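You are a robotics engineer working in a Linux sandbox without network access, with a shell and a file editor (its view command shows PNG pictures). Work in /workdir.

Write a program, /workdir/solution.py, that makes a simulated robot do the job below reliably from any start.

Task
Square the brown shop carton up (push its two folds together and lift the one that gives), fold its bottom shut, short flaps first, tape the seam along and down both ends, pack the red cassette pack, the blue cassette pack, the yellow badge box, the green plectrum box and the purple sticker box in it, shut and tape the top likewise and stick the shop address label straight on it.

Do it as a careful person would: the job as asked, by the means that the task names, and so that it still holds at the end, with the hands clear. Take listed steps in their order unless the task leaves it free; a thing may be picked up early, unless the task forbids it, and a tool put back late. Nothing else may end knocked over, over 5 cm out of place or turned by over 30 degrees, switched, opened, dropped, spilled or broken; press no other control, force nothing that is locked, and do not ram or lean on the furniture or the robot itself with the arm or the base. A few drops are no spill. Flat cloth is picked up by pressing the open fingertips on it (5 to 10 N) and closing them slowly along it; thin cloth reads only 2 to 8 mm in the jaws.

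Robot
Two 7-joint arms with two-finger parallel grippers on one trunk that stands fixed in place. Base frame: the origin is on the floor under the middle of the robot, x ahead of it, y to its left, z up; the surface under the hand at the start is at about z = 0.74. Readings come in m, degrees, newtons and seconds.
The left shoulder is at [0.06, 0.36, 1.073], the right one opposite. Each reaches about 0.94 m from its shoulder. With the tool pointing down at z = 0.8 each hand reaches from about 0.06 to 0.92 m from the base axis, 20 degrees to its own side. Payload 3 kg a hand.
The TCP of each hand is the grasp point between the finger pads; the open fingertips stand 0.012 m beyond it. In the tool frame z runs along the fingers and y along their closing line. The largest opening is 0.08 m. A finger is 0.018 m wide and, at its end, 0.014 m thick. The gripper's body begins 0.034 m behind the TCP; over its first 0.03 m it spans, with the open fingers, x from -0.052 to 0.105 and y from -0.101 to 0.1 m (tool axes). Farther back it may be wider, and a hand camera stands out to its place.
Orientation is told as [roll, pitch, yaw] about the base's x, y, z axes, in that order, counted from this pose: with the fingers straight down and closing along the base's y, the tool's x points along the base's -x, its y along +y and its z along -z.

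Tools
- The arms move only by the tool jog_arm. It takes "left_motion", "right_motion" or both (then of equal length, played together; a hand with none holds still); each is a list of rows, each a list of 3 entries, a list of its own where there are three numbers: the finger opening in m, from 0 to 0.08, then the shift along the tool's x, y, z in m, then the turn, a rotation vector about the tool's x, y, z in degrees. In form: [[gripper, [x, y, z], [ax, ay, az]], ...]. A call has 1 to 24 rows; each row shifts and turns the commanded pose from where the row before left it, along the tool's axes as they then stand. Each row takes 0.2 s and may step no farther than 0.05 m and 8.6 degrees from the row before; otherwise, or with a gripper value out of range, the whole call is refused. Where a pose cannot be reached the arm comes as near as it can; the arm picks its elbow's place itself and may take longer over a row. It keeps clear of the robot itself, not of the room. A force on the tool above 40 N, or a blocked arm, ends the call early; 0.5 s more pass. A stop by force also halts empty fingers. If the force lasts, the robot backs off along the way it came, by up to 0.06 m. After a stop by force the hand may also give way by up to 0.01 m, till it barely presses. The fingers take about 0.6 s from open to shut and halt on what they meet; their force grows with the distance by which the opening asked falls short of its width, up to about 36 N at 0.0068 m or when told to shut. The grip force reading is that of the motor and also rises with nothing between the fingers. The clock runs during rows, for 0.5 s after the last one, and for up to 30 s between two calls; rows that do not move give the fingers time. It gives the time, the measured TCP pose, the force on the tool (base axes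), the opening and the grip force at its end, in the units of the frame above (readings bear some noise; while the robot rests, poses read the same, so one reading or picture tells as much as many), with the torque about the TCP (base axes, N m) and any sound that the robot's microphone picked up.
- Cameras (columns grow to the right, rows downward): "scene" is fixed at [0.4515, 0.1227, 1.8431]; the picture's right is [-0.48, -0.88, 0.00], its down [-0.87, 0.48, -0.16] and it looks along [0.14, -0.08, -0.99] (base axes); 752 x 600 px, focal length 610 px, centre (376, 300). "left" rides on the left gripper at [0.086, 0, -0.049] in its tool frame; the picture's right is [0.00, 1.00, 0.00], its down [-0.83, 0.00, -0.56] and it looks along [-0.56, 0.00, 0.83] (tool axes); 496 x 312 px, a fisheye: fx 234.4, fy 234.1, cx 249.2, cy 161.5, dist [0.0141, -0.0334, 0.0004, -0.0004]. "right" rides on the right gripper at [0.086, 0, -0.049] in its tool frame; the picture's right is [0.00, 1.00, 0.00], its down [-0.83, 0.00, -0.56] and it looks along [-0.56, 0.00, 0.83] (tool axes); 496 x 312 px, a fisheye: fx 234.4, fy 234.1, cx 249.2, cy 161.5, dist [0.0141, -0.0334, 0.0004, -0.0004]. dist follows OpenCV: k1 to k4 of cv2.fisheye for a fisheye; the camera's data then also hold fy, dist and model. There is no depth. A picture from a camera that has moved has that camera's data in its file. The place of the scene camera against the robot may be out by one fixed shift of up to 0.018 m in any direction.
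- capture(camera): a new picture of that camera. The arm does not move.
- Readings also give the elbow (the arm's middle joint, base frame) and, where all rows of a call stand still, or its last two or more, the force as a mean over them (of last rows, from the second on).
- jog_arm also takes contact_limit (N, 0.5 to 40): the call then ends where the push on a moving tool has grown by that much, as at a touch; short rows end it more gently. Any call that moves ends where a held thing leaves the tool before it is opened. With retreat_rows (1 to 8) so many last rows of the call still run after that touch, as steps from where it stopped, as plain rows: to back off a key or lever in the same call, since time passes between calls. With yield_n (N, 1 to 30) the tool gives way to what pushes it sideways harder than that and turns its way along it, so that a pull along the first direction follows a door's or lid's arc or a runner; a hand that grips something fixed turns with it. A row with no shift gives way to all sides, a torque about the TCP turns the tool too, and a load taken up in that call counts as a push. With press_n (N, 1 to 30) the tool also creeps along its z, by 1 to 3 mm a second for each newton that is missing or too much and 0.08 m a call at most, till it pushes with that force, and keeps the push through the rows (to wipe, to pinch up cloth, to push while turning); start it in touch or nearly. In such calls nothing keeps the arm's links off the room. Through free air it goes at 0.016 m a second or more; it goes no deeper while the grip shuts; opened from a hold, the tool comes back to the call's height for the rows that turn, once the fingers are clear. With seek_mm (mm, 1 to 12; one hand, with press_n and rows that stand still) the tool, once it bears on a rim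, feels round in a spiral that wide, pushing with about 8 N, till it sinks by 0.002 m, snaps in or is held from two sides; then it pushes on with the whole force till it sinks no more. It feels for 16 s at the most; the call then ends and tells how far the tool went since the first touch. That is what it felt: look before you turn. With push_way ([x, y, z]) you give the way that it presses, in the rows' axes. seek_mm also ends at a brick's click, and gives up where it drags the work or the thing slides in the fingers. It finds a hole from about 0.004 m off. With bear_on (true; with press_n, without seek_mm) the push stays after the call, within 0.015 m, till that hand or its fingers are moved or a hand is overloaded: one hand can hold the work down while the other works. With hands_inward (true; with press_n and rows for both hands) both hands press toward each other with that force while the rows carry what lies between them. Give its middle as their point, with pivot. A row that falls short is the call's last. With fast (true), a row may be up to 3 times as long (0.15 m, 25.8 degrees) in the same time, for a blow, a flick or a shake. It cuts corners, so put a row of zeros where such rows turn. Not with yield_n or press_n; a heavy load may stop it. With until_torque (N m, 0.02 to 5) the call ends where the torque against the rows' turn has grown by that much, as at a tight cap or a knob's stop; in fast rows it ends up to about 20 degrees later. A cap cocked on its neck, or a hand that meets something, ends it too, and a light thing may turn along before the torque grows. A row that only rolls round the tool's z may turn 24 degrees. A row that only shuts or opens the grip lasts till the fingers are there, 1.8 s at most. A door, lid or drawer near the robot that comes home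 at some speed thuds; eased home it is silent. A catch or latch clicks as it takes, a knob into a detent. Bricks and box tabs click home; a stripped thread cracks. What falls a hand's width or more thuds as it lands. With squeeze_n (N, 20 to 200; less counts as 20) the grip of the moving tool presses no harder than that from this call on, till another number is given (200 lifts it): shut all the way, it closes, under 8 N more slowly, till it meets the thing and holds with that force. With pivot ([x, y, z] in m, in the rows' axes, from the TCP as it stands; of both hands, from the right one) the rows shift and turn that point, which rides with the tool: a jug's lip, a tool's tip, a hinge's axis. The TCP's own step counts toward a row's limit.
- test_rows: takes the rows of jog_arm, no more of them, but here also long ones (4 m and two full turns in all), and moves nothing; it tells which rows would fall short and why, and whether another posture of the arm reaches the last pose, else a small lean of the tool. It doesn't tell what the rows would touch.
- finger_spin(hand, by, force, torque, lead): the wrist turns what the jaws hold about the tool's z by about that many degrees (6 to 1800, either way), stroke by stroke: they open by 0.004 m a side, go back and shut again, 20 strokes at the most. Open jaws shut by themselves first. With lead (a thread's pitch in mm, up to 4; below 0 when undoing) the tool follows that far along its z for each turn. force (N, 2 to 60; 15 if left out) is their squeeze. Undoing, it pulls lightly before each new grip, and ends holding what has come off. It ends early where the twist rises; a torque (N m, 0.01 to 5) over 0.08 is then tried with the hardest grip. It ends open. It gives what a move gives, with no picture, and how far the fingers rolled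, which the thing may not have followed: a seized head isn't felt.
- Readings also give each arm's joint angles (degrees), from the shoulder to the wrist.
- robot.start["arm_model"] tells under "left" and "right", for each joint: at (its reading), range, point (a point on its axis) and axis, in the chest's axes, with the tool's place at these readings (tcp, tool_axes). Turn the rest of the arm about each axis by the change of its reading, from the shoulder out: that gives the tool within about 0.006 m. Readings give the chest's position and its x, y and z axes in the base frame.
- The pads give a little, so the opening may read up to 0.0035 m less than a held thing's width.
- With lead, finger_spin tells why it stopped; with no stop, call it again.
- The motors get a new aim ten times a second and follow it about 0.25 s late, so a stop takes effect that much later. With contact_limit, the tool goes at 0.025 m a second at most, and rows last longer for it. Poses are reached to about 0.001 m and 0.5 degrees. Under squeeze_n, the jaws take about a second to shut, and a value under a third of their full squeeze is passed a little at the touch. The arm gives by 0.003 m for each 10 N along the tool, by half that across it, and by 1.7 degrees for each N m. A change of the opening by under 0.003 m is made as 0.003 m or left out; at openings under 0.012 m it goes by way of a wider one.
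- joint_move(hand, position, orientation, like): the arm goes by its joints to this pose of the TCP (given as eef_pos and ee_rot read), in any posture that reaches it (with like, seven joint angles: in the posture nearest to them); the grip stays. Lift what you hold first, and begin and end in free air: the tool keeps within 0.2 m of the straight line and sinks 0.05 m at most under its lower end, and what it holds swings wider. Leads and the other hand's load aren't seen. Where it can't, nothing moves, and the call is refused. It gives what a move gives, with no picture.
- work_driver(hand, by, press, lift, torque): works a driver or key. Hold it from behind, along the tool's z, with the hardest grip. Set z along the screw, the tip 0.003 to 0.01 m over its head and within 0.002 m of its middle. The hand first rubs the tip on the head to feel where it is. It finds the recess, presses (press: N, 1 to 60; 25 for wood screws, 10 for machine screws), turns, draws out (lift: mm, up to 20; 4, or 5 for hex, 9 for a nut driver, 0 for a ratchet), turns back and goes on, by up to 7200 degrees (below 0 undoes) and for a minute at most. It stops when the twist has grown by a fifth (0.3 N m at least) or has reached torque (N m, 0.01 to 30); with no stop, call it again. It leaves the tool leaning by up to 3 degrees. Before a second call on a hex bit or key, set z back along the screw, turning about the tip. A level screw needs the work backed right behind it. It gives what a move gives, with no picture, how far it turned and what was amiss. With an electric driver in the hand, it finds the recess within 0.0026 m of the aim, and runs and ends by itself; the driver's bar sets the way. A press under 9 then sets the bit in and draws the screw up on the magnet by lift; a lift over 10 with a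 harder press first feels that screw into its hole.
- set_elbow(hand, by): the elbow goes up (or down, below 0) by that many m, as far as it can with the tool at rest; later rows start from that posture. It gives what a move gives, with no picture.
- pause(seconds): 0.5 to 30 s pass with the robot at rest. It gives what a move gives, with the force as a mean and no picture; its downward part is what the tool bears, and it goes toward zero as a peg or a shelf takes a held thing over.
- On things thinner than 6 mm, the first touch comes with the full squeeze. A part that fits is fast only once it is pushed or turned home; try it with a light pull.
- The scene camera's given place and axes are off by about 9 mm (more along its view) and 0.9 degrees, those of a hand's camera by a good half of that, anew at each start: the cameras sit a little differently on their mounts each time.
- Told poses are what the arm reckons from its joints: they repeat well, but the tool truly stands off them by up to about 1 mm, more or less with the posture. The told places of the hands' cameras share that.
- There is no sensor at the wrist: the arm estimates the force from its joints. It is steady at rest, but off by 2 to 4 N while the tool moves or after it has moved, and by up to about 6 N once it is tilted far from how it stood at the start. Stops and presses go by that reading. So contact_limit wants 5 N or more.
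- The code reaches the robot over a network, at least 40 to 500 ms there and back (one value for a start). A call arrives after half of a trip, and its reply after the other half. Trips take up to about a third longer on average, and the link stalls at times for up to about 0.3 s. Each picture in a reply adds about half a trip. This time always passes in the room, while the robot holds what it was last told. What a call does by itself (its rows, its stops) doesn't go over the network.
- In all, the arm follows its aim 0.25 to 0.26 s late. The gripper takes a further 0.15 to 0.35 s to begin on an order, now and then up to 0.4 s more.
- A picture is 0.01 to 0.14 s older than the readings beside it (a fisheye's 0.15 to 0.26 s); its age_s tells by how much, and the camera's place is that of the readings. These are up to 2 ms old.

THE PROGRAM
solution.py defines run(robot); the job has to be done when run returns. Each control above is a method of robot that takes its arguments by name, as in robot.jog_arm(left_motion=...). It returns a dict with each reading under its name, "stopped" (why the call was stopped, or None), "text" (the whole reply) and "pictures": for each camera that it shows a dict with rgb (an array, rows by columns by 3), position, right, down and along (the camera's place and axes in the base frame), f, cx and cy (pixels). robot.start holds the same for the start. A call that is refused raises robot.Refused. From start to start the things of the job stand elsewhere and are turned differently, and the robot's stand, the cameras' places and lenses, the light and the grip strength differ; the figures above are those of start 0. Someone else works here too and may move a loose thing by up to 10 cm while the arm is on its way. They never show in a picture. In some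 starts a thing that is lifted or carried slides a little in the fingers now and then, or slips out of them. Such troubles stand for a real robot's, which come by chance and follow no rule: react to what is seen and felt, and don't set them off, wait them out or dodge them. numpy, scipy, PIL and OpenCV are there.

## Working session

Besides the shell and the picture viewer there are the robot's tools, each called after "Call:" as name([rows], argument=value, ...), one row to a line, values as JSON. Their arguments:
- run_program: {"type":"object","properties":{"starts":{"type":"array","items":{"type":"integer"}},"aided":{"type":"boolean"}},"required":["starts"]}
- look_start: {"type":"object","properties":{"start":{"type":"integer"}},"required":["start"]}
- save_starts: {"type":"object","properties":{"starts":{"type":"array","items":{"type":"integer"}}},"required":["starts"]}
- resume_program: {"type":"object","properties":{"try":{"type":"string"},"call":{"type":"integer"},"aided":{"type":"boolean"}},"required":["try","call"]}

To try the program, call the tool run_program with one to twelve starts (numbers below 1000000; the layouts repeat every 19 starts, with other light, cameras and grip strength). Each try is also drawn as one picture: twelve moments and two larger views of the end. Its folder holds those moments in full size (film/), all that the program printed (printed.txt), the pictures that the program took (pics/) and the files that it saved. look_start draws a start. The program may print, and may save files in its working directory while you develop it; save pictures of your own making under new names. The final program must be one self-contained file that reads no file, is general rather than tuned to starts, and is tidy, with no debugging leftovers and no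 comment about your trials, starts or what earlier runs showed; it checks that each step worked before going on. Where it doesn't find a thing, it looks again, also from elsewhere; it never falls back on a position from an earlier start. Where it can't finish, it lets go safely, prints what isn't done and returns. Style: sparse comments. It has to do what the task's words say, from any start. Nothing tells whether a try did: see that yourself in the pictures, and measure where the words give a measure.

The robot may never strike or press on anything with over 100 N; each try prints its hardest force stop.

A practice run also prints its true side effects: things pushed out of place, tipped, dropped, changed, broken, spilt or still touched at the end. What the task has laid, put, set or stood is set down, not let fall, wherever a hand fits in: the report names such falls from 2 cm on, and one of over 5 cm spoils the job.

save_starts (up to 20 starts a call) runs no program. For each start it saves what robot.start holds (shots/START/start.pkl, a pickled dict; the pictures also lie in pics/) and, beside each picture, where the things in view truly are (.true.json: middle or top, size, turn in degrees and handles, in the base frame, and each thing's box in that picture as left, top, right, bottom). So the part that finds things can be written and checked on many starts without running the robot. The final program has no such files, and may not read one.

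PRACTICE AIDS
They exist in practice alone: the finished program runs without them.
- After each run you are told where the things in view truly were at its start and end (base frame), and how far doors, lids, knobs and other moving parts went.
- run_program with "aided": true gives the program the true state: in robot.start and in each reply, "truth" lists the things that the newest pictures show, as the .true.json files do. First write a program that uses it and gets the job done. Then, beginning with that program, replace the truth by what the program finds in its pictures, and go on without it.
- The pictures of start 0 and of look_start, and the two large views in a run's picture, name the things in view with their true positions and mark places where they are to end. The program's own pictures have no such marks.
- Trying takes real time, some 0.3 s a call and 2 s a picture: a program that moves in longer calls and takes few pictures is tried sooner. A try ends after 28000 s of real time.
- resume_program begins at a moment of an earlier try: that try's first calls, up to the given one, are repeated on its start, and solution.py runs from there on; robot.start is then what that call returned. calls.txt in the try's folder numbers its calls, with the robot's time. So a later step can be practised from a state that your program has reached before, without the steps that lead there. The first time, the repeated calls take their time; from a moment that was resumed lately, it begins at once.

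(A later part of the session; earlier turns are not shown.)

```bash
cd /workdir; cat src/c_see.py src/d_arm.py
```

```text
from b_things import *
# ---------------------------------------------------------------- seeing

# hue, hue tolerance, least and most saturation, once the table is made grey
COLOURS = {
    "card": (33, 9, 0.28, 1.0),
    "floor": (30, 14, 0.22, 1.0),
    "red": (2, 13, 0.3, 1.0),
    "gun": (0, 9, 0.5, 1.0),
    "yellow": (48, 8, 0.55, 1.0),
    "green": (127, 28, 0.22, 1.0),
    "blue": (222, 16, 0.3, 1.0),
    "purple": (267, 20, 0.25, 1.0),
}
MOUNT_SIGMA = vec(0.003, 0.003, 0.006, 0.35, 0.35, 0.35)


class Lens:
    """A hand camera: its fisheye, the error of its mount and its colour cast."""

    def __init__(self, picture):
        self.focal = vec(picture["f"], picture["fy"])
        self.middle = vec(picture["cx"], picture["cy"])
        self.dist = np.array(picture["dist"])
        self.mount = np.zeros(6)
        self.grey = None
        rows, columns = np.shape(picture["rgb"])[:2]
        flat = (np.dstack(np.meshgrid(np.arange(columns), np.arange(rows))) - self.middle) / self.focal
        radius = np.linalg.norm(flat, axis=2) + 1e-9
        angles = np.linspace(0, 1.4, 400)
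        angle = np.interp(radius, self.bent(angles), angles)
        self.rays = np.dstack([flat * (np.sin(angle) / radius)[..., None], np.cos(angle)])
        self.field = angle < 1.05

    def bent(self, angle):
        return angle * np.polyval([*self.dist[::-1], 1], angle ** 2)


class View:
    """A picture taken at rest, with the robot's own parts masked out."""

    def __init__(self, picture, lens, robot_shape, edge):
        self.lens = lens
        self.told = np.array(picture["position"]), np.array([picture[k] for k in ("right", "down", "along")])
        self.origin, axes = self.stance()
        self.rays = lens.rays @ axes
        self.ground = self.on_plane(TABLE)
        x, y = self.ground[..., 0], self.ground[..., 1]
        self.over_table = (x > edge + 0.01) & (x < 1.1) & (y > -0.74) & (y < 0.62)
        coarse = self.rays[1::3, 1::3]
        hidden = struck(self.origin, coarse.reshape(-1, 3), robot_shape).reshape(coarse.shape[:2])
        hidden = cv2.resize(cv2.dilate(hidden.astype(np.uint8), np.ones((3, 3))), x.shape[::-1])
        self.clear = lens.field & (hidden == 0)
        rgb = cv2.GaussianBlur(np.asarray(picture["rgb"], np.float32), (0, 0), 0.7)
        self.rgb = rgb / self.table_colour(rgb)
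        self.hue, self.sat, self.value = cv2.split(cv2.cvtColor(self.rgb, cv2.COLOR_RGB2HSV))
        self.masks = {}

    def table_colour(self, rgb):
        pixels = rgb[self.clear & self.over_table][::7] + 1
        grey, spread = self.lens.grey, 0.15
        if grey is None:
            grey, spread = np.float32([110, 102, 88]), 0.3
        for limit in (spread, 0.12):
            ratio = pixels / grey
            plain = (ratio.min(1) > (1 - limit) * ratio.max(1)) & (ratio[:, 1] > 0.35)
            if plain.sum() > 800:
                grey = np.median(pixels[plain], axis=0)
        if self.lens.grey is None:
            self.lens.grey = grey
        return grey

    def stance(self, mount=None):
        mount = self.lens.mount if mount is None else mount
        position, axes = self.told
        return position + mount[:3] @ axes, spun(mount[3:]) @ axes

    def project(self, points, mount=None):
        origin, axes = self.stance(mount)
        q = (points - origin) @ axes.T
        radius = np.hypot(q[..., 0], q[..., 1]) + 1e-12
        angle = np.minimum(np.arctan2(radius, q[..., 2]), 1.4)
        return self.lens.middle + self.lens.focal * q[..., :2] * (self.lens.bent(angle) / radius)[..., None]

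    def on_plane(self, z):
        return self.origin + self.rays * ((z - self.origin[2]) / np.minimum(self.rays[..., 2:], -1e-3))

    def mask(self, colour):
        if colour not in self.masks:
            if colour == "table":
                found = (self.sat < 0.22) & (self.value > 0.3)
            elif colour == "black":
                found = (self.value < 0.5) & (self.value * self.sat < 0.14)
            elif colour == "white":
                found = ((self.sat < 0.2) & (self.value > 1.3)).astype(np.uint8)
                found = cv2.morphologyEx(found, cv2.MORPH_CLOSE, np.ones((5, 5))) > 0
            else:
                hue, tolerance, least, most = COLOURS[colour]
                found = (np.abs(wrap(self.hue - hue)) < tolerance) & (self.sat > least) & (self.sat <= most)
                found &= self.value * self.sat > (0.04 if colour == "floor" else 0.08)
            self.masks[colour] = found & self.clear
        return self.masks[colour]

    def tint(self, colour):
        """A picture, linear in the pixels, that is high on the colour and low on the table."""
        if colour == "white":
            return self.rgb.mean(2)
        if colour == "gun":
            return self.rgb[..., 0] - self.rgb[..., 1]
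        pure = cv2.cvtColor(np.float32([[[COLOURS[colour][0], 1, 1]]]), cv2.COLOR_HSV2RGB)[0, 0]
        return self.rgb @ unit(pure - pure.mean()).astype(np.float32)

    def backdrop(self, colour):
        if colour in ("white", "card"):
            return (self.mask("table") | self.mask("black")) & ~self.mask(colour)
        return self.clear & ~self.mask("gun") if colour == "gun" else self.mask("table")

    def sample(self, image, pixels):
        pixels = pixels.astype(np.float32)
        return cv2.remap(image.astype(np.float32), pixels[..., 0], pixels[..., 1], cv2.INTER_LINEAR)

    def evidence(self, boxes, colour, margin):
        """Rays near the shape, their weight (+1 on the colour, -1 on the backdrop) and their pixel count."""
        weight = (self.mask(colour) & self.over_table).astype(np.float32) - self.backdrop(colour)
        points = corners(boxes)
        middle = (points.min(0) + points.max(0)) / 2
        radius = np.linalg.norm(points - middle, axis=1).max() + margin
        away = norm(middle - self.origin)
        cone = np.sqrt(1 - min(radius / away, 0.97) ** 2)
        near = (self.rays @ unit(middle - self.origin) > cone) & self.clear & (self.over_table | (weight < 0))
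        if colour == "card":
            near &= ~self.mask("black")
        step = max(1, int(np.sqrt(near.sum() / 2500)))
        near = near[::step, ::step]
        return self.rays[::step, ::step][near], weight[::step, ::step][near], step ** 2

    def outline(self, boxes):
        """Points on the silhouette: their box, their place in it, their pixel and its outward normal."""
        origin = self.stance()[0]
        owners, spots = [], []
        for index, box in enumerate(boxes):
            away = norm(box[0] - origin)
            for axis in range(3):
                count = int(round(2 * norm(box[1 + axis]) / away * self.lens.focal[0] / 4))
                along = (2 * np.arange(count) + 1) / max(count, 1) - 1
                for signs in itertools.product((-1.0, 1.0), repeat=2):
                    spot = np.insert(np.tile(signs, (count, 1)), axis, along, axis=1)
                    spots.append(np.column_stack([np.ones(count), spot]))
                    owners.append(np.tile([index, axis], (count, 1)))
        spots, (owner, axis) = np.concatenate(spots), np.concatenate(owners).T
        points = np.einsum("ni,nij->nj", spots, boxes[owner])
        sight = points - origin
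        across = np.cross(sight, boxes[owner, 1 + axis])
        across *= 2e-4 / (np.linalg.norm(across, axis=1, keepdims=True) + 1e-12)
        sign = np.sign(np.einsum("nj,nj->n", across, points - boxes[owner, 0]))[:, None]
        keep = ~struck(origin, sight + sign * across, boxes) & ~struck(origin, sight + 15 * sign * across, boxes)
        pixels = self.project(points[keep])
        tangent = self.project(points[keep] + 0.01 * boxes[owner, 1 + axis][keep]) - pixels
        normal = tangent[:, ::-1] * (1, -1) / (np.linalg.norm(tangent, axis=1, keepdims=True) + 1e-12)
        outward = self.project((points + sign * across)[keep]) - pixels
        return owner[keep], spots[keep], pixels, normal * np.sign((normal * outward).sum(1))[:, None]

    def trace(self, boxes, colour, reach):
        """Finds the picture's edge across the silhouette; gives the points for which there is one."""
        owner, spots, pixels, normal = self.outline(boxes)
        if not len(owner):
            return owner, spots, pixels, normal
        steps = np.arange(-reach - 3, reach + 3.1, 0.5)
        line = pixels[:, None] + steps[:, None] * normal[:, None]
        inside = self.sample(self.mask(colour), line)[:, 1:-11] > 0.5
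        outside = self.sample(self.backdrop(colour), line)[:, 11:-1] > 0.5
        tint = self.sample(self.tint(colour), line)
        drop = tint[:, :-4] - tint[:, 4:]
        before, peak, after = drop[:, 3:-5], drop[:, 4:-4], drop[:, 5:-3]
        edge = inside & outside & (peak >= before) & (peak > after) & (peak > 0.02)
        best = np.where(edge, peak / (1 + (steps[6:-6] / reach) ** 2), 0).argmax(1)
        rows = np.arange(len(best))
        a, b, c = before[rows, best], peak[rows, best], after[rows, best]
        offset = steps[6:-6][best] + 0.25 * (a - c) / np.minimum(a - 2 * b + c, -1e-6)
        found = edge[rows, best]
        return owner[found], spots[found], (pixels + offset[:, None] * normal)[found], normal[found]


def misses(view, traced, boxes, mount=None):
    owner, spots, pixels, normal = traced
    points = np.einsum("ni,nij->nj", spots, boxes[owner])
    return ((view.project(points, mount) - pixels) * normal).sum(1)


def adjust(residual, x, prior, sigma, scale):
    """Robust least squares with a prior; gives the estimate and its standard errors."""
    free = np.flatnonzero(sigma)
    x, error = x.copy(), sigma.copy()
    for _ in range(3):
        r = residual(x)
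        slopes = np.column_stack([(residual(x + 0.01 * sigma * (np.arange(len(x)) == i)) - r) * 100 for i in free])
        weighted = slopes / (1 + (r / scale) ** 2)[:, None] ** 2
        spread = np.linalg.inv(weighted.T @ slopes + np.eye(len(free)))
        x[free] -= sigma[free] * (spread @ (weighted.T @ r + (x - prior)[free] / sigma[free]))
        error[free] = sigma[free] * np.sqrt(np.diag(spread))
    return x, error


def snap(model, x, prior, sigma, views, colour):
    """Pulls a model's silhouette onto the edges in the views."""
    for reach, scale in ((7, 5), (4, 2.5), (3, 1.3)):
        traces = [view.trace(model(x), colour, reach) for view in views]

        def residual(p):
            boxes = model(p)
            return np.concatenate([misses(v, t, boxes) for v, t in zip(views, traces)])

        x, error = adjust(residual, x, prior, sigma, scale)
    return x, error


class Cover:
    """Scores how well a shape covers one colour in some views."""

    def __init__(self, views, boxes, colour, margin):
        self.data = [(view.origin, *view.evidence(boxes, colour, margin)) for view in views]
        self.total = sum((weight > 0).sum() * area for _, _, weight, area in self.data) + 1

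    def counts(self, boxes):
        """Pixels within the shape: of the colour, of the backdrop, and in all."""
        total = np.zeros(3)
        for origin, rays, weight, area in self.data:
            met = weight[struck(origin, rays, boxes)]
            total += area * vec((met > 0).sum(), (met < 0).sum(), len(met))
        return total

    def score(self, boxes):
        good, bad, _ = self.counts(boxes)
        return (good - bad) / self.total

    def match(self, boxes):
        """Near 1 where the shape is filled with the colour and little of it lies just outside."""
        good, bad, seen = self.counts(boxes)
        spill = self.counts(grown(boxes, 0.012))[0] - good
        return (good - bad - spill) / max(seen, 120)

    def scan(self, model, x, indices, values):
        """Tries the values in turn for each of some parameters."""
        for i in [*indices] * 2:
            trials = [np.where(np.arange(len(x)) == i, value, x) for value in (x[i], *values)]
            x = max(trials, key=lambda p: self.score(model(p)) - 2e-5 * abs(p[i] - x[i]))
        return x

    def climb(self, model, x, sigma, rounds=4):
        prior, scale = x, np.where(sigma > 0, sigma, 1)

        def worth(p):
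            return self.score(model(p)) - 0.001 * (((p - prior) / scale) ** 2).sum()

        best = worth(x)
        for size in 0.5 ** np.arange(1, rounds + 1):
            for _ in range(6):
                before = best
                for i, sign in itertools.product(np.flatnonzero(sigma), (1, -1)):
                    trial = x + sign * size * sigma * (np.arange(len(x)) == i)
                    value = worth(trial)
                    if value > best:
                        x, best = trial, value
                if best < before + 1e-3:
                    break
        return x, best


def drift(view, boxes, colour, steps):
    """How far a shape is from where the view shows it, along the given steps; inf if it is not there."""
    def model(x):
        return placed(boxes, x @ steps, np.eye(3))

    cover = Cover([view], boxes, colour, 0.04)
    x, _ = cover.climb(model, np.zeros(len(steps)), np.ones(len(steps)))
    return norm(x @ steps) if cover.match(model(x)) > 0.35 else np.inf


def blobs(view, colour, z, area):
    """Places, on the plane z, of the patches of a colour that could be a thing of that area."""
    found = (view.mask(colour) & view.over_table).astype(np.uint8)
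    found = cv2.morphologyEx(cv2.morphologyEx(found, cv2.MORPH_CLOSE, np.ones((3, 3))), cv2.MORPH_OPEN, np.ones((3, 3)))
    count, labels = cv2.connectedComponents(found)
    points = view.on_plane(z)
    cell = ((points - view.origin) ** 2).sum(2) / view.lens.focal.prod()
    out = []
    for i in range(1, count):
        weight = cell[labels == i]
        if 0.2 * area < weight.sum() < 5 * area:
            out.append(np.average(points[labels == i], axis=0, weights=weight))
    return out


def find(shapes, colour, views, yaws, allowed=lambda thing: True):
    """The best fit of any of the shapes to the patches of a colour, and how well it matches."""
    span = np.ptp(corners(shapes[0]), axis=0)
    area = min(span[0] * span[1], 4 * np.prod(np.linalg.norm(shapes[0][:, 1:3], axis=2), axis=1).sum())
    places = []
    for view in views:
        for p in blobs(view, colour, TABLE + corners(shapes[0])[:, 2].max() * 0.75, area):
            if all(norm(p - q) > 0.025 for q in places):
                places.append(p)
    best, best_match = None, 0
    sigma = vec(0.02 + 0.1 * span[0], 0.02 + 0.1 * span[0], 25)
    for p in places:
        cover = Cover(views, Thing(shapes[0], np.r_[p[:2], 0]).boxes(), colour, 0.04)
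        for shape in shapes:
            trials = [Thing(shape, np.r_[p[:2], yaw]) for yaw in yaws]
            thing = max(trials, key=lambda t: cover.score(t.boxes()))
            thing.pose, _ = cover.climb(thing.boxes, thing.pose, sigma)
            match = cover.match(thing.boxes())
            if match > best_match and allowed(thing):
                best, best_match = thing, match
    if best:
        best.pose, _ = snap(best.boxes, best.pose, best.pose, vec(0.005, 0.005, 5), views, colour)
< truncated lines 316-354 >
...           out = []
            for (thing, _, views), traced, pose in zip(sightings, traces, p[12:].reshape(-1, 3)):
                boxes = thing.boxes(np.r_[pose, thing.pose[3:]])
                out += [misses(v, t, boxes, p[:12].reshape(2, 6)[lenses.index(v.lens)]) for v, t in zip(views, traced)]
            return np.concatenate(out)

        x, _ = adjust(residual, x, prior, sigma, scale)
        for lens, mount in zip(lenses, x[:12].reshape(2, 6)):
            lens.mount = mount
        for (thing, _, _), pose in zip(sightings, x[12:].reshape(-1, 3)):
            thing.pose[:3] = pose
    return residual(x)
from c_see import *
# ---------------------------------------------------------------- moving

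# Joint angles that pick a posture: fingers down, fingers inward from the side, and holding the gun up.
POSTURES = {
    "down": {"left": (0, -5, 10, 130, 0, 50, 42), "right": (10, -5, 0, 130, 0, 50, 24)},
    "inward": {"left": (-10, -12, 22, 152, 95, 60, 46), "right": (10, -12, -22, 152, 70, 60, 46)},
    "gun": {"right": (20, -42, 3, 164, -146, 37, -34)},
}
LEAST_ELBOW_BEND = 41
SWIVELS = sorted(itertools.product((0, 25, -25, 50, -50), (0, 60, -60)), key=norm)
HOME = {"left": (vec(0.38, 0.32, 1.12), DOWN), "right": (vec(0.38, -0.42, 1.12), DOWN)}


class Arm:
    """Kinematics of one arm; angles in degrees."""

    def __init__(self, start, hand):
        self.hand, model = hand, start["arm_model"][hand]
        chest, origin = np.array(start["chest axes"]).T, np.array(start["chest position"])
        self.zero = np.array(model["at"])
        self.low, self.high = np.array(model["range"], float).T
        self.low[3] = LEAST_ELBOW_BEND
        self.points = np.array(model["point"]) @ chest.T + origin
        self.axes = np.array([unit(a) for a in model["axis"]]) @ chest.T
        self.tcp, self.tool = chest @ model["tcp"] + origin, chest @ np.array(model["tool_axes"]).T

    def forward(self, q):
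        """TCP, tool axes, joint places and joint axes."""
        M, shift, points, axes = np.eye(3), np.zeros(3), np.zeros((7, 3)), np.zeros((7, 3))
        for i, step in enumerate(spun(self.axes * (q - self.zero)[:, None])):
            points[i], axes[i] = M @ self.points[i] + shift, M @ self.axes[i]
            M = M @ step
            shift = points[i] - M @ self.points[i]
        return M @ self.tcp + shift, M @ self.tool, points, axes

    def toward(self, q, p, R):
        """The shortest joint step toward a pose, how far off it is, and the steps that leave the tool still."""
        tcp, axes, points, joints = self.forward(q)
        error = np.r_[p - tcp, 0.3 * np.radians(rotvec(R @ axes.T))]
        J = np.vstack([np.cross(joints, tcp - points).T, 0.3 * joints.T])
        inverse = J.T @ np.linalg.inv(J @ J.T + 1e-4 * np.eye(6))
        return np.degrees(inverse @ error), norm(error), np.eye(7) - inverse @ J

    def solve(self, p, R, like, change=0):
        """Joint angles for a pose, near `like` and off the limits; None if it is out of reach."""
        q = np.array(POSTURES[like][self.hand] if isinstance(like, str) else like, float) + change
        if isinstance(like, str) and like == "down":
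            q[6] = wrap(q[6] - SIDE[self.hand] * bearing(-R[:, 0]) + 45) - 45
        middle, half = (self.high + self.low) / 2, (self.high - self.low) / 2
        for i in range(36):
            step, error, idle = self.toward(q, p, R)
            if error < 5e-4 and i > 16:
                return q
            if i < 16:
                step -= idle @ (1000 * ((q - middle) / half) ** 7 / half)
            q = np.clip(q + step * min(1, 23 / (np.abs(step).max() + 1e-9)), self.low, self.high)
        return None

    def follow(self, poses, q):
        """The joint angles that straight moves through the poses lead to, as far as they are in reach."""
        path = [q]
        for p, R, *_ in poses:
            p0, R0 = self.forward(q)[:2]
            twist = rotvec(R0.T @ R)
            count = int(max(norm(p - p0) / 0.015, norm(twist) / 5)) + 1
            for t in np.r_[np.arange(1, count + 1) / count, 1]:
                step, error, _ = self.toward(q, p0 + (p - p0) * t, R0 @ spun(twist * t))
                q = q + step * min(1, 23 / (np.abs(step).max() + 1e-9))
            if error > 0.01:
                break
            path.append(q)
        return path

    def posture(self, poses, like, obstacles, beside=NOTHING):
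        """The posture for the first pose from which the others are reached best, and how well, up to 1."""
        def ease(q):
            links = self.links(q)
            return min(1, self.slack(q) / 12, gap(links, obstacles) / 0.04, 2 ** (gap(links, beside) / 0.06 - 1.2))

        best = None, -np.inf
        for elbow, wrist in SWIVELS:
            q = self.solve(*poses[0][:2], like, vec(elbow, 0, -elbow, 0, wrist, 0, -wrist))
            if q is None and not elbow and not wrist:
                break
            path = self.follow(poses[1:], q) if q is not None else []
            worst = min(map(ease, path)) if len(path) == len(poses) else -np.inf
            if worst > best[1] + 0.03:
                best = q, worst
            if best[1] > 0.95:
                break
        return best

    def slack(self, q):
        return min(np.min(q - self.low), np.min(self.high - q))

    def links(self, q):
        p, R, points, axes = self.forward(q)
        elbow, wrist, plate = points[3], points[5], points[5] + 0.088 * axes[5]
        back = axes[4] * np.sign(axes[4] @ (elbow - wrist))
        return np.concatenate([
            limb(points[1], points[2], 0.055, axes[3]),
            limb(elbow - 0.11 * axes[3], elbow + 0.11 * axes[3], 0.055, back),
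            limb(wrist + 0.38 * back, wrist - 0.045 * back, 0.048, axes[5]),
            limb(plate + 0.2 * back, plate - 0.04 * back, 0.04, axes[5]),
            limb(p - 0.2 * R[:, 2], p - 0.3 * R[:, 2], 0.045, axes[5]),
        ])

    def shape(self, q, opening, load=NOTHING):
        pose = self.forward(q)[:2]
        return np.concatenate([hand_shape(*pose, opening), self.links(q), placed(load, *pose)])


class Rig:
    """The robot, with what it was last told and what it last read."""

    def __init__(self, robot):
        self.robot = robot
        self.reading = robot.start
        self.arms = {h: Arm(robot.start, h) for h in HANDS}
        self.lenses = {h: Lens(robot.start["pictures"][h]) for h in HANDS}
        self.told = {h: self.pose(h) for h in HANDS}
        self.opening = {h: 0.08 for h in HANDS}
        self.load = {h: NOTHING for h in HANDS}
        self.sounds = []
        self.wall = 0.55

    def pose(self, hand):
        return np.array(self.reading[hand + "_eef_pos"]), tool(*self.reading[hand + "_ee_rot"])

    def force(self, hand):
        return np.array(self.reading[hand + "_force"])

    def width(self, hand):
        return self.reading[hand + "_width"]

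    def joints(self, hand):
        return np.array(self.reading[hand + "_joint angles"], float)

    def shape(self, hand):
        pose, links = self.pose(hand), self.arms[hand].links(self.joints(hand))
        return np.concatenate([hand_shape(*pose, self.width(hand)), links, placed(self.load[hand], *pose)])

    def sweep(self, hand, poses):
        """The room that an arm will take at these poses."""
        arm = self.arms[hand]
        return np.concatenate([arm.shape(q, self.width(hand), self.load[hand]) for q in arm.follow(poses, self.joints(hand))])

    def call(self, control, **arguments):
        try:
            reply = getattr(self.robot, control)(**arguments)
        except self.robot.Refused as refusal:
            raise Setback(f"{control} was refused: {refusal}") from refusal
        if "left_eef_pos" in reply:
            self.reading = {k: reply[k] for k in reply if k.startswith(HANDS)}
        self.sounds += [line for line in reply["text"].splitlines() if "heard" in line]
        return reply

    def heard(self, sound):
        return any(sound in line for line in self.sounds)

    def pause(self, seconds):
        self.call("pause", seconds=seconds)

    def picture(self, hand):
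        """A picture and the shape of what of the robot may stand in it."""
        picture = self.call("capture", camera=hand)["pictures"][hand]
        own = hand_shape(*self.pose(hand), self.width(hand))[[0, 4, 5, 6, 7]]
        own = np.concatenate([own, placed(grown(self.load[hand], 0.004), *self.pose(hand))])
        return dict(picture), self.lenses[hand], grown(np.concatenate([own, self.shape(OTHER[hand])]), 0.003)

    def go(self, step=0.04, deg=8, dwell=0, left=None, right=None, **options):
        """Straight moves through waypoints (position, axes[, opening]), in rows of the given size.

        With a contact_limit it tells whether the tool touched something; any other stop is a setback.
        """
        ways = {h: [w] if isinstance(w, tuple) else w for h, w in zip(HANDS, (left, right)) if w is not None}
        paths = {h: [(*self.told[h], self.opening[h])] for h in ways}
        for waypoints in zip(*ways.values()):
            legs = [(path, *path[-1], w) for path, w in zip(paths.values(), waypoints)]
            count = max(max(norm(w[0] - p) / step, norm(rotvec(R.T @ w[1])) / deg) for _, p, R, _, w in legs)
            count = max(1, int(np.ceil(count - 0.02)))
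            for path, p, R, opening, w in legs:
                twist, opening = rotvec(R.T @ w[1]), w[2] if len(w) > 2 else opening
                path += [(p + (w[0] - p) * t, R @ spun(twist * t), opening) for t in np.arange(1, count + 1) / count]
        paths = {h: path + path[-1:] * dwell for h, path in paths.items()}
        if "left" in paths:
            self.mind_wall(paths["left"])
        done, total = 0, len(next(iter(paths.values()))) - 1
        while done < total:
            count = int(np.ceil((total - done) / np.ceil((total - done) / 24)))
            stopped = self.play({h: path[done + 1:done + 1 + count] for h, path in paths.items()}, options)
            short = [h for h in paths if self.astray(h)]
            for h in paths if stopped else short:
                self.told[h] = self.pose(h)
            if stopped and "left the" in stopped and all(self.opening[h] for h in paths):
                count = int(re.search(r"\d+", stopped)[0])  # only a flap that slid between open jaws
            elif stopped and "contact_limit" in options and "left the" not in stopped:
                return True
            elif stopped or short:
                raise Setback(stopped or f"the {short[0]} hand fell short")
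            done += count
        return False

    def play(self, rows, options):
        motions = {}
        for h, poses in rows.items():
            motions[h + "_motion"] = [[float(opening), (R0.T @ (p - p0)).tolist(), rotvec(R0.T @ R).tolist()]
                                      for (p0, R0, *_), (p, R, opening) in zip([self.told[h], *poses], poses)]
            self.told[h], self.opening[h] = poses[-1][:2], poses[-1][2]
        return self.call("jog_arm", **motions, **options)["stopped"]

    def mind_wall(self, poses):
        arm = self.arms["left"]
        reaches = [corners(arm.links(q))[:, 1].max() for q in arm.follow(poses[::2], self.joints("left"))]
        if max(reaches) > max(self.wall - 0.005, reaches[0] + 0.005):
            raise Setback("the left arm would touch the wall")

    def astray(self, hand):
        (p, R), (aim_p, aim_R) = self.pose(hand), self.told[hand]
        return norm(p - aim_p) > 0.006 + 0.0007 * norm(self.force(hand)) or norm(rotvec(R.T @ aim_R)) > 8

    def move(self, hand, waypoints, **options):
        return self.go(**{hand: waypoints}, **options)

    def both(self, poses, **options):
        """Moves both hands through a list of {hand: waypoint}."""
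        return self.go(**{h: [pose[h] for pose in poses] for h in HANDS}, **options)

    def shift(self, hand, by, **options):
        p, R = self.told[hand]
        return self.move(hand, (p + by, R), **options)

    def fingers(self, hand, opening, **options):
        self.move(hand, (*self.told[hand], opening), dwell=5, **options)

    def route(self, hand, goal, obstacles):
        """A way in joint space that keeps off the obstacles, as short legs."""
        arm, start = self.arms[hand], self.joints(hand)
        obstacles = np.concatenate([obstacles, self.shape(OTHER[hand])])

        def raised(q, by):
            p, R = arm.forward(q)[:2]
            return arm.solve(p + by * Z, R, q)

        def room(q):
            return gap(arm.shape(q, self.opening[hand], self.load[hand]), obstacles)

        def detours():
            home = arm.solve(*HOME[hand], "down")
            for by, via in itertools.product((0, 0.08, 0.16), ([], [home])):
                yield [raised(start, by), *via, raised(goal, by)] if by else via
            ends = raised(start, 0.08), raised(goal, 0.08)
            for change in np.random.default_rng(0).normal(0, 30, (60, 7)):
                yield [ends[0], np.clip((start + goal) / 2 + change, arm.low + 10, arm.high - 10), ends[1]]

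        wanted = min(0.04, room(start) - 0.005, room(goal) - 0.005)
        best, best_room = None, -np.inf
        for index, via in enumerate(detours()):
            stops = [q for q in (start, *via, goal) if q is not None]
            way = [a + (b - a) * t for a, b in zip(stops, stops[1:])
                   for t in np.linspace(0, 1, 4 * int(np.abs(b - a).max() / 50 + 1) + 1)[1:]]
            rooms = list(itertools.takewhile(lambda least: least > best_room, map(room, way)))
            if len(rooms) == len(way):
                best, best_room = way[3::4], min(rooms)
            if best_room > (wanted if index < 5 else min(wanted, 0.015)):
                break
        if best_room < min(0, wanted):
            raise Setback(f"no free way for the {hand} arm")
        return best

    def travel(self, hand, pose, like, obstacles, then=(), beside=NOTHING):
        """Goes by the joints to a pose in free air, in a posture near `like` that suits the poses to follow."""
        arm = self.arms[hand]
        goal, ease = arm.posture([pose, *then], like, obstacles, beside)
        if ease < 0:
            raise Setback(f"out of the {hand} arm's reach")
        if len(pose) > 2 and pose[2] != self.opening[hand]:
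            self.fingers(hand, pose[2])
        if np.abs(goal - self.joints(hand)).max() < 2:
            return self.move(hand, pose[:2])
        way = self.route(hand, goal, obstacles)
        for q in way:
            p, R = pose[:2] if q is way[-1] else arm.forward(q)[:2]
            angles = Rotation.from_matrix(R @ DOWN).as_euler("xyz", degrees=True)
            reply = self.call("joint_move", hand=hand, position=p.tolist(), orientation=angles.tolist(), like=q.tolist())
            self.told[hand] = self.pose(hand) if reply["stopped"] else (p, R)
            if reply["stopped"]:
                raise Setback(reply["stopped"])
```

```bash
cd /workdir; cat src/e_world.py src/f_poses.py
```

```text
from d_arm import *
# ---------------------------------------------------------------- finding the things

# Where the hands look over the table from: x, y, pitch.
LOOKOUTS = {
    "left": [(0.47, 0.2, 20), (0.6, 0.24, 5), (0.58, 0.36, 20), (0.62, 0.04, 15), (0.4, 0.3, 25)],
    "right": [(0.47, -0.28, 20), (0.6, -0.24, 5), (0.58, -0.5, 20), (0.62, -0.12, 15), (0.4, -0.45, 25)],
}
GRID = np.dstack([*np.meshgrid(np.arange(0.15, 1.0, 0.01), np.arange(-0.75, 0.65, 0.01)), np.full((140, 85), TABLE)])


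class World:
    """What the robot knows of the table, and the looks that keep it up to date."""

    def __init__(self, robot):
        self.rig = Rig(robot)
        self.edge = 0.2
        self.carton = self.gun = self.label = self.carried = None
        self.items = {}
        self.bare = np.zeros(GRID.shape[:2], bool)

    def view(self, hand):
        return View(*self.rig.picture(hand), self.edge)

    def take(self, hand, name, load):
        self.carried, self.rig.load[hand] = name, load

    def leave(self, hand):
        self.take(hand, None, NOTHING)

    def fixtures(self):
        shapes = [block((self.edge, 1.2), (-1, 1), (0, TABLE)), block((-1, 1.5), (self.rig.wall, 1), (0, 2))]
        if self.label:
            shapes.append(replace(self.label, shape=np.concatenate([FEEDER, LABEL])).boxes())
        return np.concatenate(shapes)

    def obstacles(self, *without):
        things = {"carton": self.carton, "gun": self.gun and replace(self.gun, shape=GUN_BODY), **self.items}
        standing = [t.boxes() for name, t in things.items() if t and name not in (*without, self.carried)]
        return np.concatenate([self.fixtures(), *standing])

    def travel(self, hand, pose, like, **options):
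        self.rig.travel(hand, pose, like, self.obstacles(), **options)

    def bring_both(self, poses, like):
        """Takes the hands to the first of some pairs of poses, in postures that suit the rest."""
        rig, ways = self.rig, {h: [pose[h] for pose in poses] for h in HANDS}
        room = {h: gap(hand_shape(*ways[h][0]), rig.shape(OTHER[h])) for h in HANDS}
        first = max(HANDS, key=room.get)
        second = OTHER[first]
        if room[first] < 0.02:
            self.home(second)
        beside = np.concatenate([hand_shape(*pose[:2], 0) for pose in ways[second]])
        self.travel(first, ways[first][0], like, then=ways[first][1:], beside=beside)
        self.travel(second, ways[second][0], like, then=ways[second][1:], beside=rig.sweep(first, ways[first][1:]))

    def home(self, *hands):
        for hand in hands:
            if norm(self.rig.told[hand][0] - HOME[hand][0]) > 0.01:
                self.travel(hand, HOME[hand], "down")

    def find_flat_carton(self, views):
        sheet, match = find([block((-0.19, 0.19), (-0.129, 0.129), (0, 0.009))], "card", views, range(-170, 0, 20))
        if match > 0.7:
            return flat_carton(*sheet.pose[:2], wrap(sheet.pose[2] + 90, 180) - 90)

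    def find_gun(self, views):
        def has_roll(gun):
            ring = gun.foot + np.array([0.047 * heading(a) for a in range(0, 360, 10)])[None] + 0.053 * Z
            return max(v.sample(v.mask("card"), v.project(ring)).mean() for v in views) > 0.5

        gun, match = find([GUN_RED], "gun", views, range(-180, 180, 5), has_roll)
        return gun if match > 0.5 else None

    def find_item(self, colour, views):
        a, b, c = ITEMS[colour][1]
        gun = self.gun.boxes() if self.gun and colour == "red" else []
        shapes = [brick(size) for size in ((a, b, c), (a, c, b), (max(b, c), min(b, c), a))]
        item, match = find(shapes, colour, views, range(0, 180, 22), lambda t: gap(t.boxes(), gun) > 0)
        return item if match > 0.5 else None

    def find_label(self, views):
        def dark_share(label):
            rim = [(x, y, 0.075) for x in np.linspace(-0.02, 0.075, 8) for y in (-0.05, 0.05)]
            rim += [(0.072, y, 0.075) for y in np.linspace(-0.05, 0.05, 16)]
            points = (label.foot + np.array(rim) @ turn(Z, label.pose[2]).T)[None]
            dark, seen = np.sum([[v.sample(m, v.project(points)).sum() for m in (v.mask("black"), v.clear)] for v in views], 0)
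            return dark / max(seen, 16)

        def fed(label):
            return max(label, replace(label, pose=label.pose + (0, 0, 180)), key=dark_share)

        label, match = find([LABEL], "white", views, range(-90, 90, 22), lambda t: dark_share(fed(t)) > 0.35)
        return fed(label) if match > 0.4 else None

    def fit_carton(self, views, guesses, slack):
        """The best of some guesses at the carton, fitted to the views; `slack` is for corners and flaps."""
        def fit(guess, reach):
            cover = Cover(views, guess.boxes(), "card", reach)
            pose, _ = cover.climb(guess.boxes, guess.pose, np.r_[reach, reach, 300 * reach, slack[0], np.zeros(8)])
            sigma = np.r_[0.01, 0.01, 4, slack]
            pose = cover.scan(guess.boxes, pose, 4 + np.flatnonzero(slack[1:] > 20), range(-90, 91, 15))
            pose, _ = cover.climb(guess.boxes, pose, np.where(np.arange(12) < 3, sigma, sigma * (sigma > 4)), rounds=3)
            pose, _ = snap(guess.boxes, pose, np.where(sigma > 20, pose, np.r_[pose[:3], guess.pose[3:]]), sigma, views, "card")
            return cover.match(guess.boxes(pose)), replace(guess, pose=pose)

        for reach in (0.03, 0.12):
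            match, carton = max((fit(guess, reach) for guess in guesses), key=lambda result: result[0])
            if match > 0.85:
                break
        if match < 0.7:
            raise Setback("the carton does not look as it should")
        self.carton = carton
        return match

    def lookout(self, hand, index):
        x, y, pitch = LOOKOUTS[hand][index]
        return vec(x, y, 1.1), tool(0, pitch, 0), 0.08

    def search(self, finder, hands=HANDS):
        """Looks from one lookout after another until the finder finds its thing."""
        for index, hand in itertools.product(range(len(LOOKOUTS["left"])), hands):
            self.home(OTHER[hand])
            self.travel(hand, self.lookout(hand, index), "down")
            thing = finder([self.view(hand)])
            if thing:
                return thing
        raise Setback("a thing is nowhere in view")

    def over_flat_carton(self):
        """Pictures from above both folds, with the hands turned camera outward."""
        middle = at_height(self.carton.centre, 1.05)
        middle[1] = np.clip(middle[1], -0.3, 0.1)
        self.rig.go(dwell=1, **{h: (middle - 0.15 * SIDE[h] * Y, tool(0, 0, 90 * SIDE[h]), 0.06) for h in HANDS})
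        return [self.rig.picture(h) for h in HANDS]

    def survey(self):
        """Finds everything, and how the hand cameras really sit on their mounts."""
        rig, pictures = self.rig, []
        for index in (0, 1):
            rig.go(dwell=1, **{h: self.lookout(h, index) for h in HANDS})
            pictures += [rig.picture(h) for h in HANDS]
        self.edge = table_edge([View(*p, 0.4) for p in pictures[:2]])
        views = [View(*p, self.edge) for p in pictures]
        rig.wall = wall_line(views[0])
        self.carton = self.find_flat_carton(views) or self.search(self.find_flat_carton)
        pictures += self.over_flat_carton()
        self.calibrate(pictures)
        views = [View(*p, self.edge) for p in pictures]
        self.gun = self.find_gun(views) or self.search(self.find_gun, HANDS[::-1])
        self.label = self.find_label(views) or self.search(self.find_label)
        for colour in ITEMS:
            self.items[colour] = self.find_item(colour, views) or self.search(lambda v: self.find_item(colour, v))
        self.note_bare(views)

    def calibrate(self, pictures):
        """Fits the mounts to the flat carton, which may have been moved since the earlier pictures."""
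        views = [View(*p, self.edge) for p in pictures]
        self.carton = self.find_flat_carton(views[-2:]) or self.carton
        shape = self.carton.boxes()
        agreeing = [v for v in views if Cover([v], shape, "card", 0.03).match(shape) > 0.8]
        if len(agreeing) < 4:
            raise Setback("the views of the carton do not agree")
        calibrate([(self.carton, "card", agreeing)], list(self.rig.lenses.values()))

    def note_bare(self, views):
        for view in views:
            plain = view.mask("table") & ~view.mask("white") & ~view.mask("black")
            plain = cv2.erode(plain.astype(np.uint8), np.ones((3, 3)))
            self.bare |= view.sample(plain, view.project(GRID)) > 0.9
        self.bare &= (GRID[..., 0] > self.edge) & (GRID[..., 1] < self.rig.wall - 0.12)
from e_world import *
# ---------------------------------------------------------------- hand poses at the carton
# u runs along the carton from the left hand to the right one, v away from the robot.

TIP = np.array([(x, y, 0.012) for x in (-0.009, 0.009) for y in (-0.012, 0.012)])
WALL = 0.113
LID = 0.0505


def pair(pose, carton, *args, **options):
    return {h: pose(carton, h, *args, **options) for h in HANDS}


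def lifted(pose, by):
    return (pose[0] + by * Z, *pose[1:])


def apart(carton, poses, by):
    return {h: (pose[0] + by * SIDE[h] * carton.u, *pose[1:]) for h, pose in poses.items()}


def tip_at(point, R, into):
    """The pose that puts the foremost corner of the shut fingers at a point."""
    tips = TIP @ R.T
    return point - tips[np.argmax(tips @ into)], R, 0.0


def drag_pose(carton, hand, up=0.0):
    """Fingertips on top of the flat carton."""
    out = SIDE[hand] * carton.u
    return at_height(carton.centre + 0.088 * out, TABLE + 0.0205 + up), aim(-Z, out), 0.05


def fold_pose(carton, hand, angle, overlap=0.0, slide=0.0, up=0.0):
    """A hand at its fold while the carton opens to `angle` and its left fold slides to the right."""
    u, v = carton.u, carton.v
    slid = slide * (1 - cos(min(angle, 84))) / (1 - cos(84))
    fold = at_height(carton.pose, TABLE + up) + (slid - 0.11 - 0.08 * cos(carton.pose[3])) * u
    if hand == "left":
        lean = np.interp(angle, [45, 80], [0, 32])
        R = turn(v, -lean) @ aim(-Z, -u)
        height = np.interp(angle, [5, 24], [0.0012, 0.003]) + 0.018 * sin(lean)
        return fold + (overlap - 0.003 * sin(angle)) * u + height * Z - R @ vec(-0.009, 0, 0.012), R, 0.03
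    R = turn(v, -np.interp(angle, [20, 80], [0, 48])) @ aim(-Z, u)
    fold += (0.22 + 0.16 * cos(angle) - overlap) * u + (0.003 + 0.163 * sin(angle)) * Z
    return fold - R @ vec(-0.009, 0, np.interp(angle, [2, 45, 80], [0.005, 0.003, 0.002])), R, 0.03


def pinch_pose(carton, hand, point, roll, off):
    """Shut fingers against an end wall at `point`, the hand rolled about the carton's length."""
    out = SIDE[hand] * carton.u
    spin = turn(carton.u, -roll)
    p, R, _ = tip_at((WALL + off) * out, aim(0.1 * carton.v - cos(25) * out - sin(25) * Z, Z), -out)
    return point + spin @ p, spin @ R, 0.0


def shear_pose(carton, hand, angle, off=0.0):
    """Shut fingers by a sharp corner of the upturned carton, as its corners open to `angle`."""
    u, v = SIDE[hand] * carton.u, SIDE[hand] * carton.v
    along, out = cos(angle) * u + sin(angle) * v, sin(angle) * u - cos(angle) * v
    R = aim(0.1 * carton.v - cos(25) * carton.u * SIDE[hand] - sin(25) * Z, Z)
    return tip_at(carton.centre + 0.11 * u + 0.036 * along + (CARD + off) * out, R, -out)


def flip_pose(carton, hand, goal, quarter, t, off=-0.003, up=0.0):
    """The pinched carton at share `t` of a quarter turn (or of none) on its way to `goal`."""
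    now = carton.moved(*(carton.pose[:3] + t * (goal - carton.pose[:3])))
    grip = {1: (0, -0.025, 0), 0: (0, 0, 0.02), -1: (0, 0.02, 0.045) if carton.roll % 2 else (0, 0, 0.01)}[quarter]
    hull = np.array([(0, y, z) for y in (-0.083, 0.083) for z in (-0.05 if carton.sealed else -0.128, 0.128)])
    height = -(hull @ turn(X, -90 * (carton.roll + quarter * t)).T)[:, 2].min()
    point = at_height(now.pose, TABLE + height + up) + turn(Z, now.pose[2]) @ turn(X, -90 * quarter * t) @ grip
    return pinch_pose(now, hand, point, {1: -22, 0: 10, -1: 68}[quarter] + 90 * quarter * t, off)


def straddle_pose(carton, hand, angle, opening=0.08, roll=None, lift=0.0, back=0.0):
    """One finger folds the short flap to `angle`; the other stands outside the near long flap."""
    c, v, out = carton.centre, carton.v, SIDE[hand] * carton.u
    R = aim(-cos(15) * out - sin(15) * Z, Z)
    R = turn(cross(R[:, 0], v), roll or np.interp(angle, [30, 92], [18, 36])) @ R
    face, rise = cos(angle) * out + sin(angle) * Z, cos(angle) * Z - sin(angle) * out
    point = c + 0.11 * out + 0.044 * Z + np.interp(angle, [0, 90], [0.04, 0.022]) * rise
    point += (0.003 + lift - 0.004 * sin(angle) ** 4) * face
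    inner = np.sign(R[:, 1] @ v)
    tips = np.array([R @ vec(x, inner * (opening / 2 + y), 0.012) for x in (-0.009, 0.009) for y in (0, 0.0135)])
    p = point - tips[np.argmin(tips @ face)]
    return p - (0.026 + (p + tips.mean(0) - c) @ v) * v + back * out, R, opening


def seam_pose(carton, angle, along, lean, off=0.0, radius=0.066):
    """The left hand's far finger on the far long flap; once the jaws span the seam, they hold both."""
    c, u, v = carton.centre, carton.u, carton.v
    R = aim(lean * u - Z, -u)
    point = c + along * u + 0.08 * v + 0.048 * Z + radius * (cos(angle) * Z - sin(angle) * v)
    point += (0.003 + off) * (cos(angle) * v + sin(angle) * Z)
    opening = min(0.08, 2 * (point - c) @ v)
    return point - R @ vec(0.009, 0, 0.012) - opening / 2 * v, R, opening


def flap_pose(carton, hand, long, angle, side, off=0.0, up=0.0):
    """Shut fingers on a top flap that leans out by `angle`: inside it (side -1) or outside (+1)."""
    end = SIDE[hand] * carton.u
    out = SIDE[hand] * carton.v if long else end
    hinge = carton.centre + (0.08 * out + 0.048 * Z + 0.025 * end if long else 0.11 * out + 0.044 * Z)
    rise, face = cos(angle) * Z + sin(angle) * out, side * (cos(angle) * out - sin(angle) * Z)
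    lean = (0.25 if side > 0 else 0.15) if long else (0.4 if side > 0 else 0.0)
    R = aim(-Z - 0.25 * end - lean * out, end)
    corner = np.sign(R.T @ -face)[:2] * ((0, 0.0145) if long else (0.009, 0))
    point = hinge + (0.08 * rise + 0.018 * R[:, 2] if R[:, 2] @ face > 0 else 0.062 * rise) + 0.0015 * face
    if side > 0:
        off += np.interp(angle, [35, 80], [0, 0.014])
    return point - R @ vec(*corner, 0.012) + up * Z + off * side * out, R, 0.0


def gun_pose(carton, grasp, along, height, lean):
    """The pose that puts the gun's roller at a place on the seam's plane, leaning to the left."""
    u = carton.u
    axes = aim(carton.v, cos(lean) * Z - sin(lean) * u) @ DOWN
    R = axes @ grasp[1].T
    return carton.centre + along * u + height * Z - axes @ GUN_ROLLER - R @ grasp[0], R, 0.0


def roller_pose(carton, grasp, mark, lean, force=5.5, least=0.004, off=0.0):
    """The gun pressing its roller on the tape's way, allowing for how the arm gives.

    Marks below 0 are metres down the right wall, 0 to 1 is its corner, 1 to 2 the lid,
    2 to 3 the left corner, and above 3 metres down the left wall.
    """
    angle = np.interp(mark, [0, 1, 2, 3], [0, 90, 90, 180])
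    face = vec(cos(angle), sin(angle))
    place = vec(np.interp(mark, [1, 2], [0.1095, -0.1095]), 0.0475 + min(mark, 0, 3 - mark)) + (0.015 + off) * face
    stiff = vec(sin(lean + 10.8), -cos(lean + 10.8))
    give = np.outer(stiff, stiff) / 2500 + (np.eye(2) - np.outer(stiff, stiff)) / 450
    force = max(force, least / (face @ give @ face))
    return gun_pose(carton, grasp, *(place - give @ (force * face - (0, 1))), lean)


def look_pose(carton, hand, posture):
    """The hand camera looks at the carton from beyond its end."""
    if posture == "inward":
        return (*pinch_pose(carton, hand, carton.centre + 0.17 * Z, 15, 0.085)[:2], 0.0)
    out = SIDE[hand] * carton.u
    low = carton.sealed and carton.roll == UPRIGHT
    return at_height(carton.centre + 0.23 * out, 1.0 if low else 1.07), aim(-Z - 0.3 * out, out), 0.08


def work_room(place):
    """The room that the carton and the hands take near the table, from squaring to the last flap."""
    standing = Carton(np.r_[place, 90, np.zeros(8)], UPTURNED)
    lying = replace(standing, roll=LYING).moved(*lying_place(place))
    spread = Carton(np.r_[place, 90, [90] * 4, -125, -125, -110, -110], UPRIGHT, True)
    poses = [flip_pose(lying, h, place, 1, t, off) for h in HANDS for t, off in ((0, 0.03), (0, 0), (1, 0), (1, 0.03))]
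    for start, goal in ((standing, lying.pose[:3]), (lying, place)):
        sealed = replace(start, sealed=True)
        poses += [flip_pose(sealed, h, goal, -1, t, off) for h in HANDS for t in (0, 0.5, 1) for off in (0, 0.03)]
    for h in HANDS:
        poses += [straddle_pose(spread, h, a) for a in (-25, 45, 92)]
        poses += [straddle_pose(spread, h, 92, 0.034, 60, back=back) for back in (0, 0.07)]
        poses += [flap_pose(spread, h, long, 80, 1) for long in (0, 1)]
    return np.concatenate([*(hand_shape(*p) for p in poses), standing.boxes(), lying.boxes(), spread.boxes()])


def lying_place(place):
    return np.r_[place[:2] - 0.03 * heading(place[2] + 90)[:2], place[2]]


def squaring_room(flat, slide):
    poses = [fold_pose(flat, h, angle, -0.008, slide) for h in HANDS for angle in (2, 24, 45, 62, 84)]
    poses.append(fold_pose(flat, "left", 84, -0.02, slide))
    return np.concatenate([*(hand_shape(*p) for p in poses), flat.boxes()])
```

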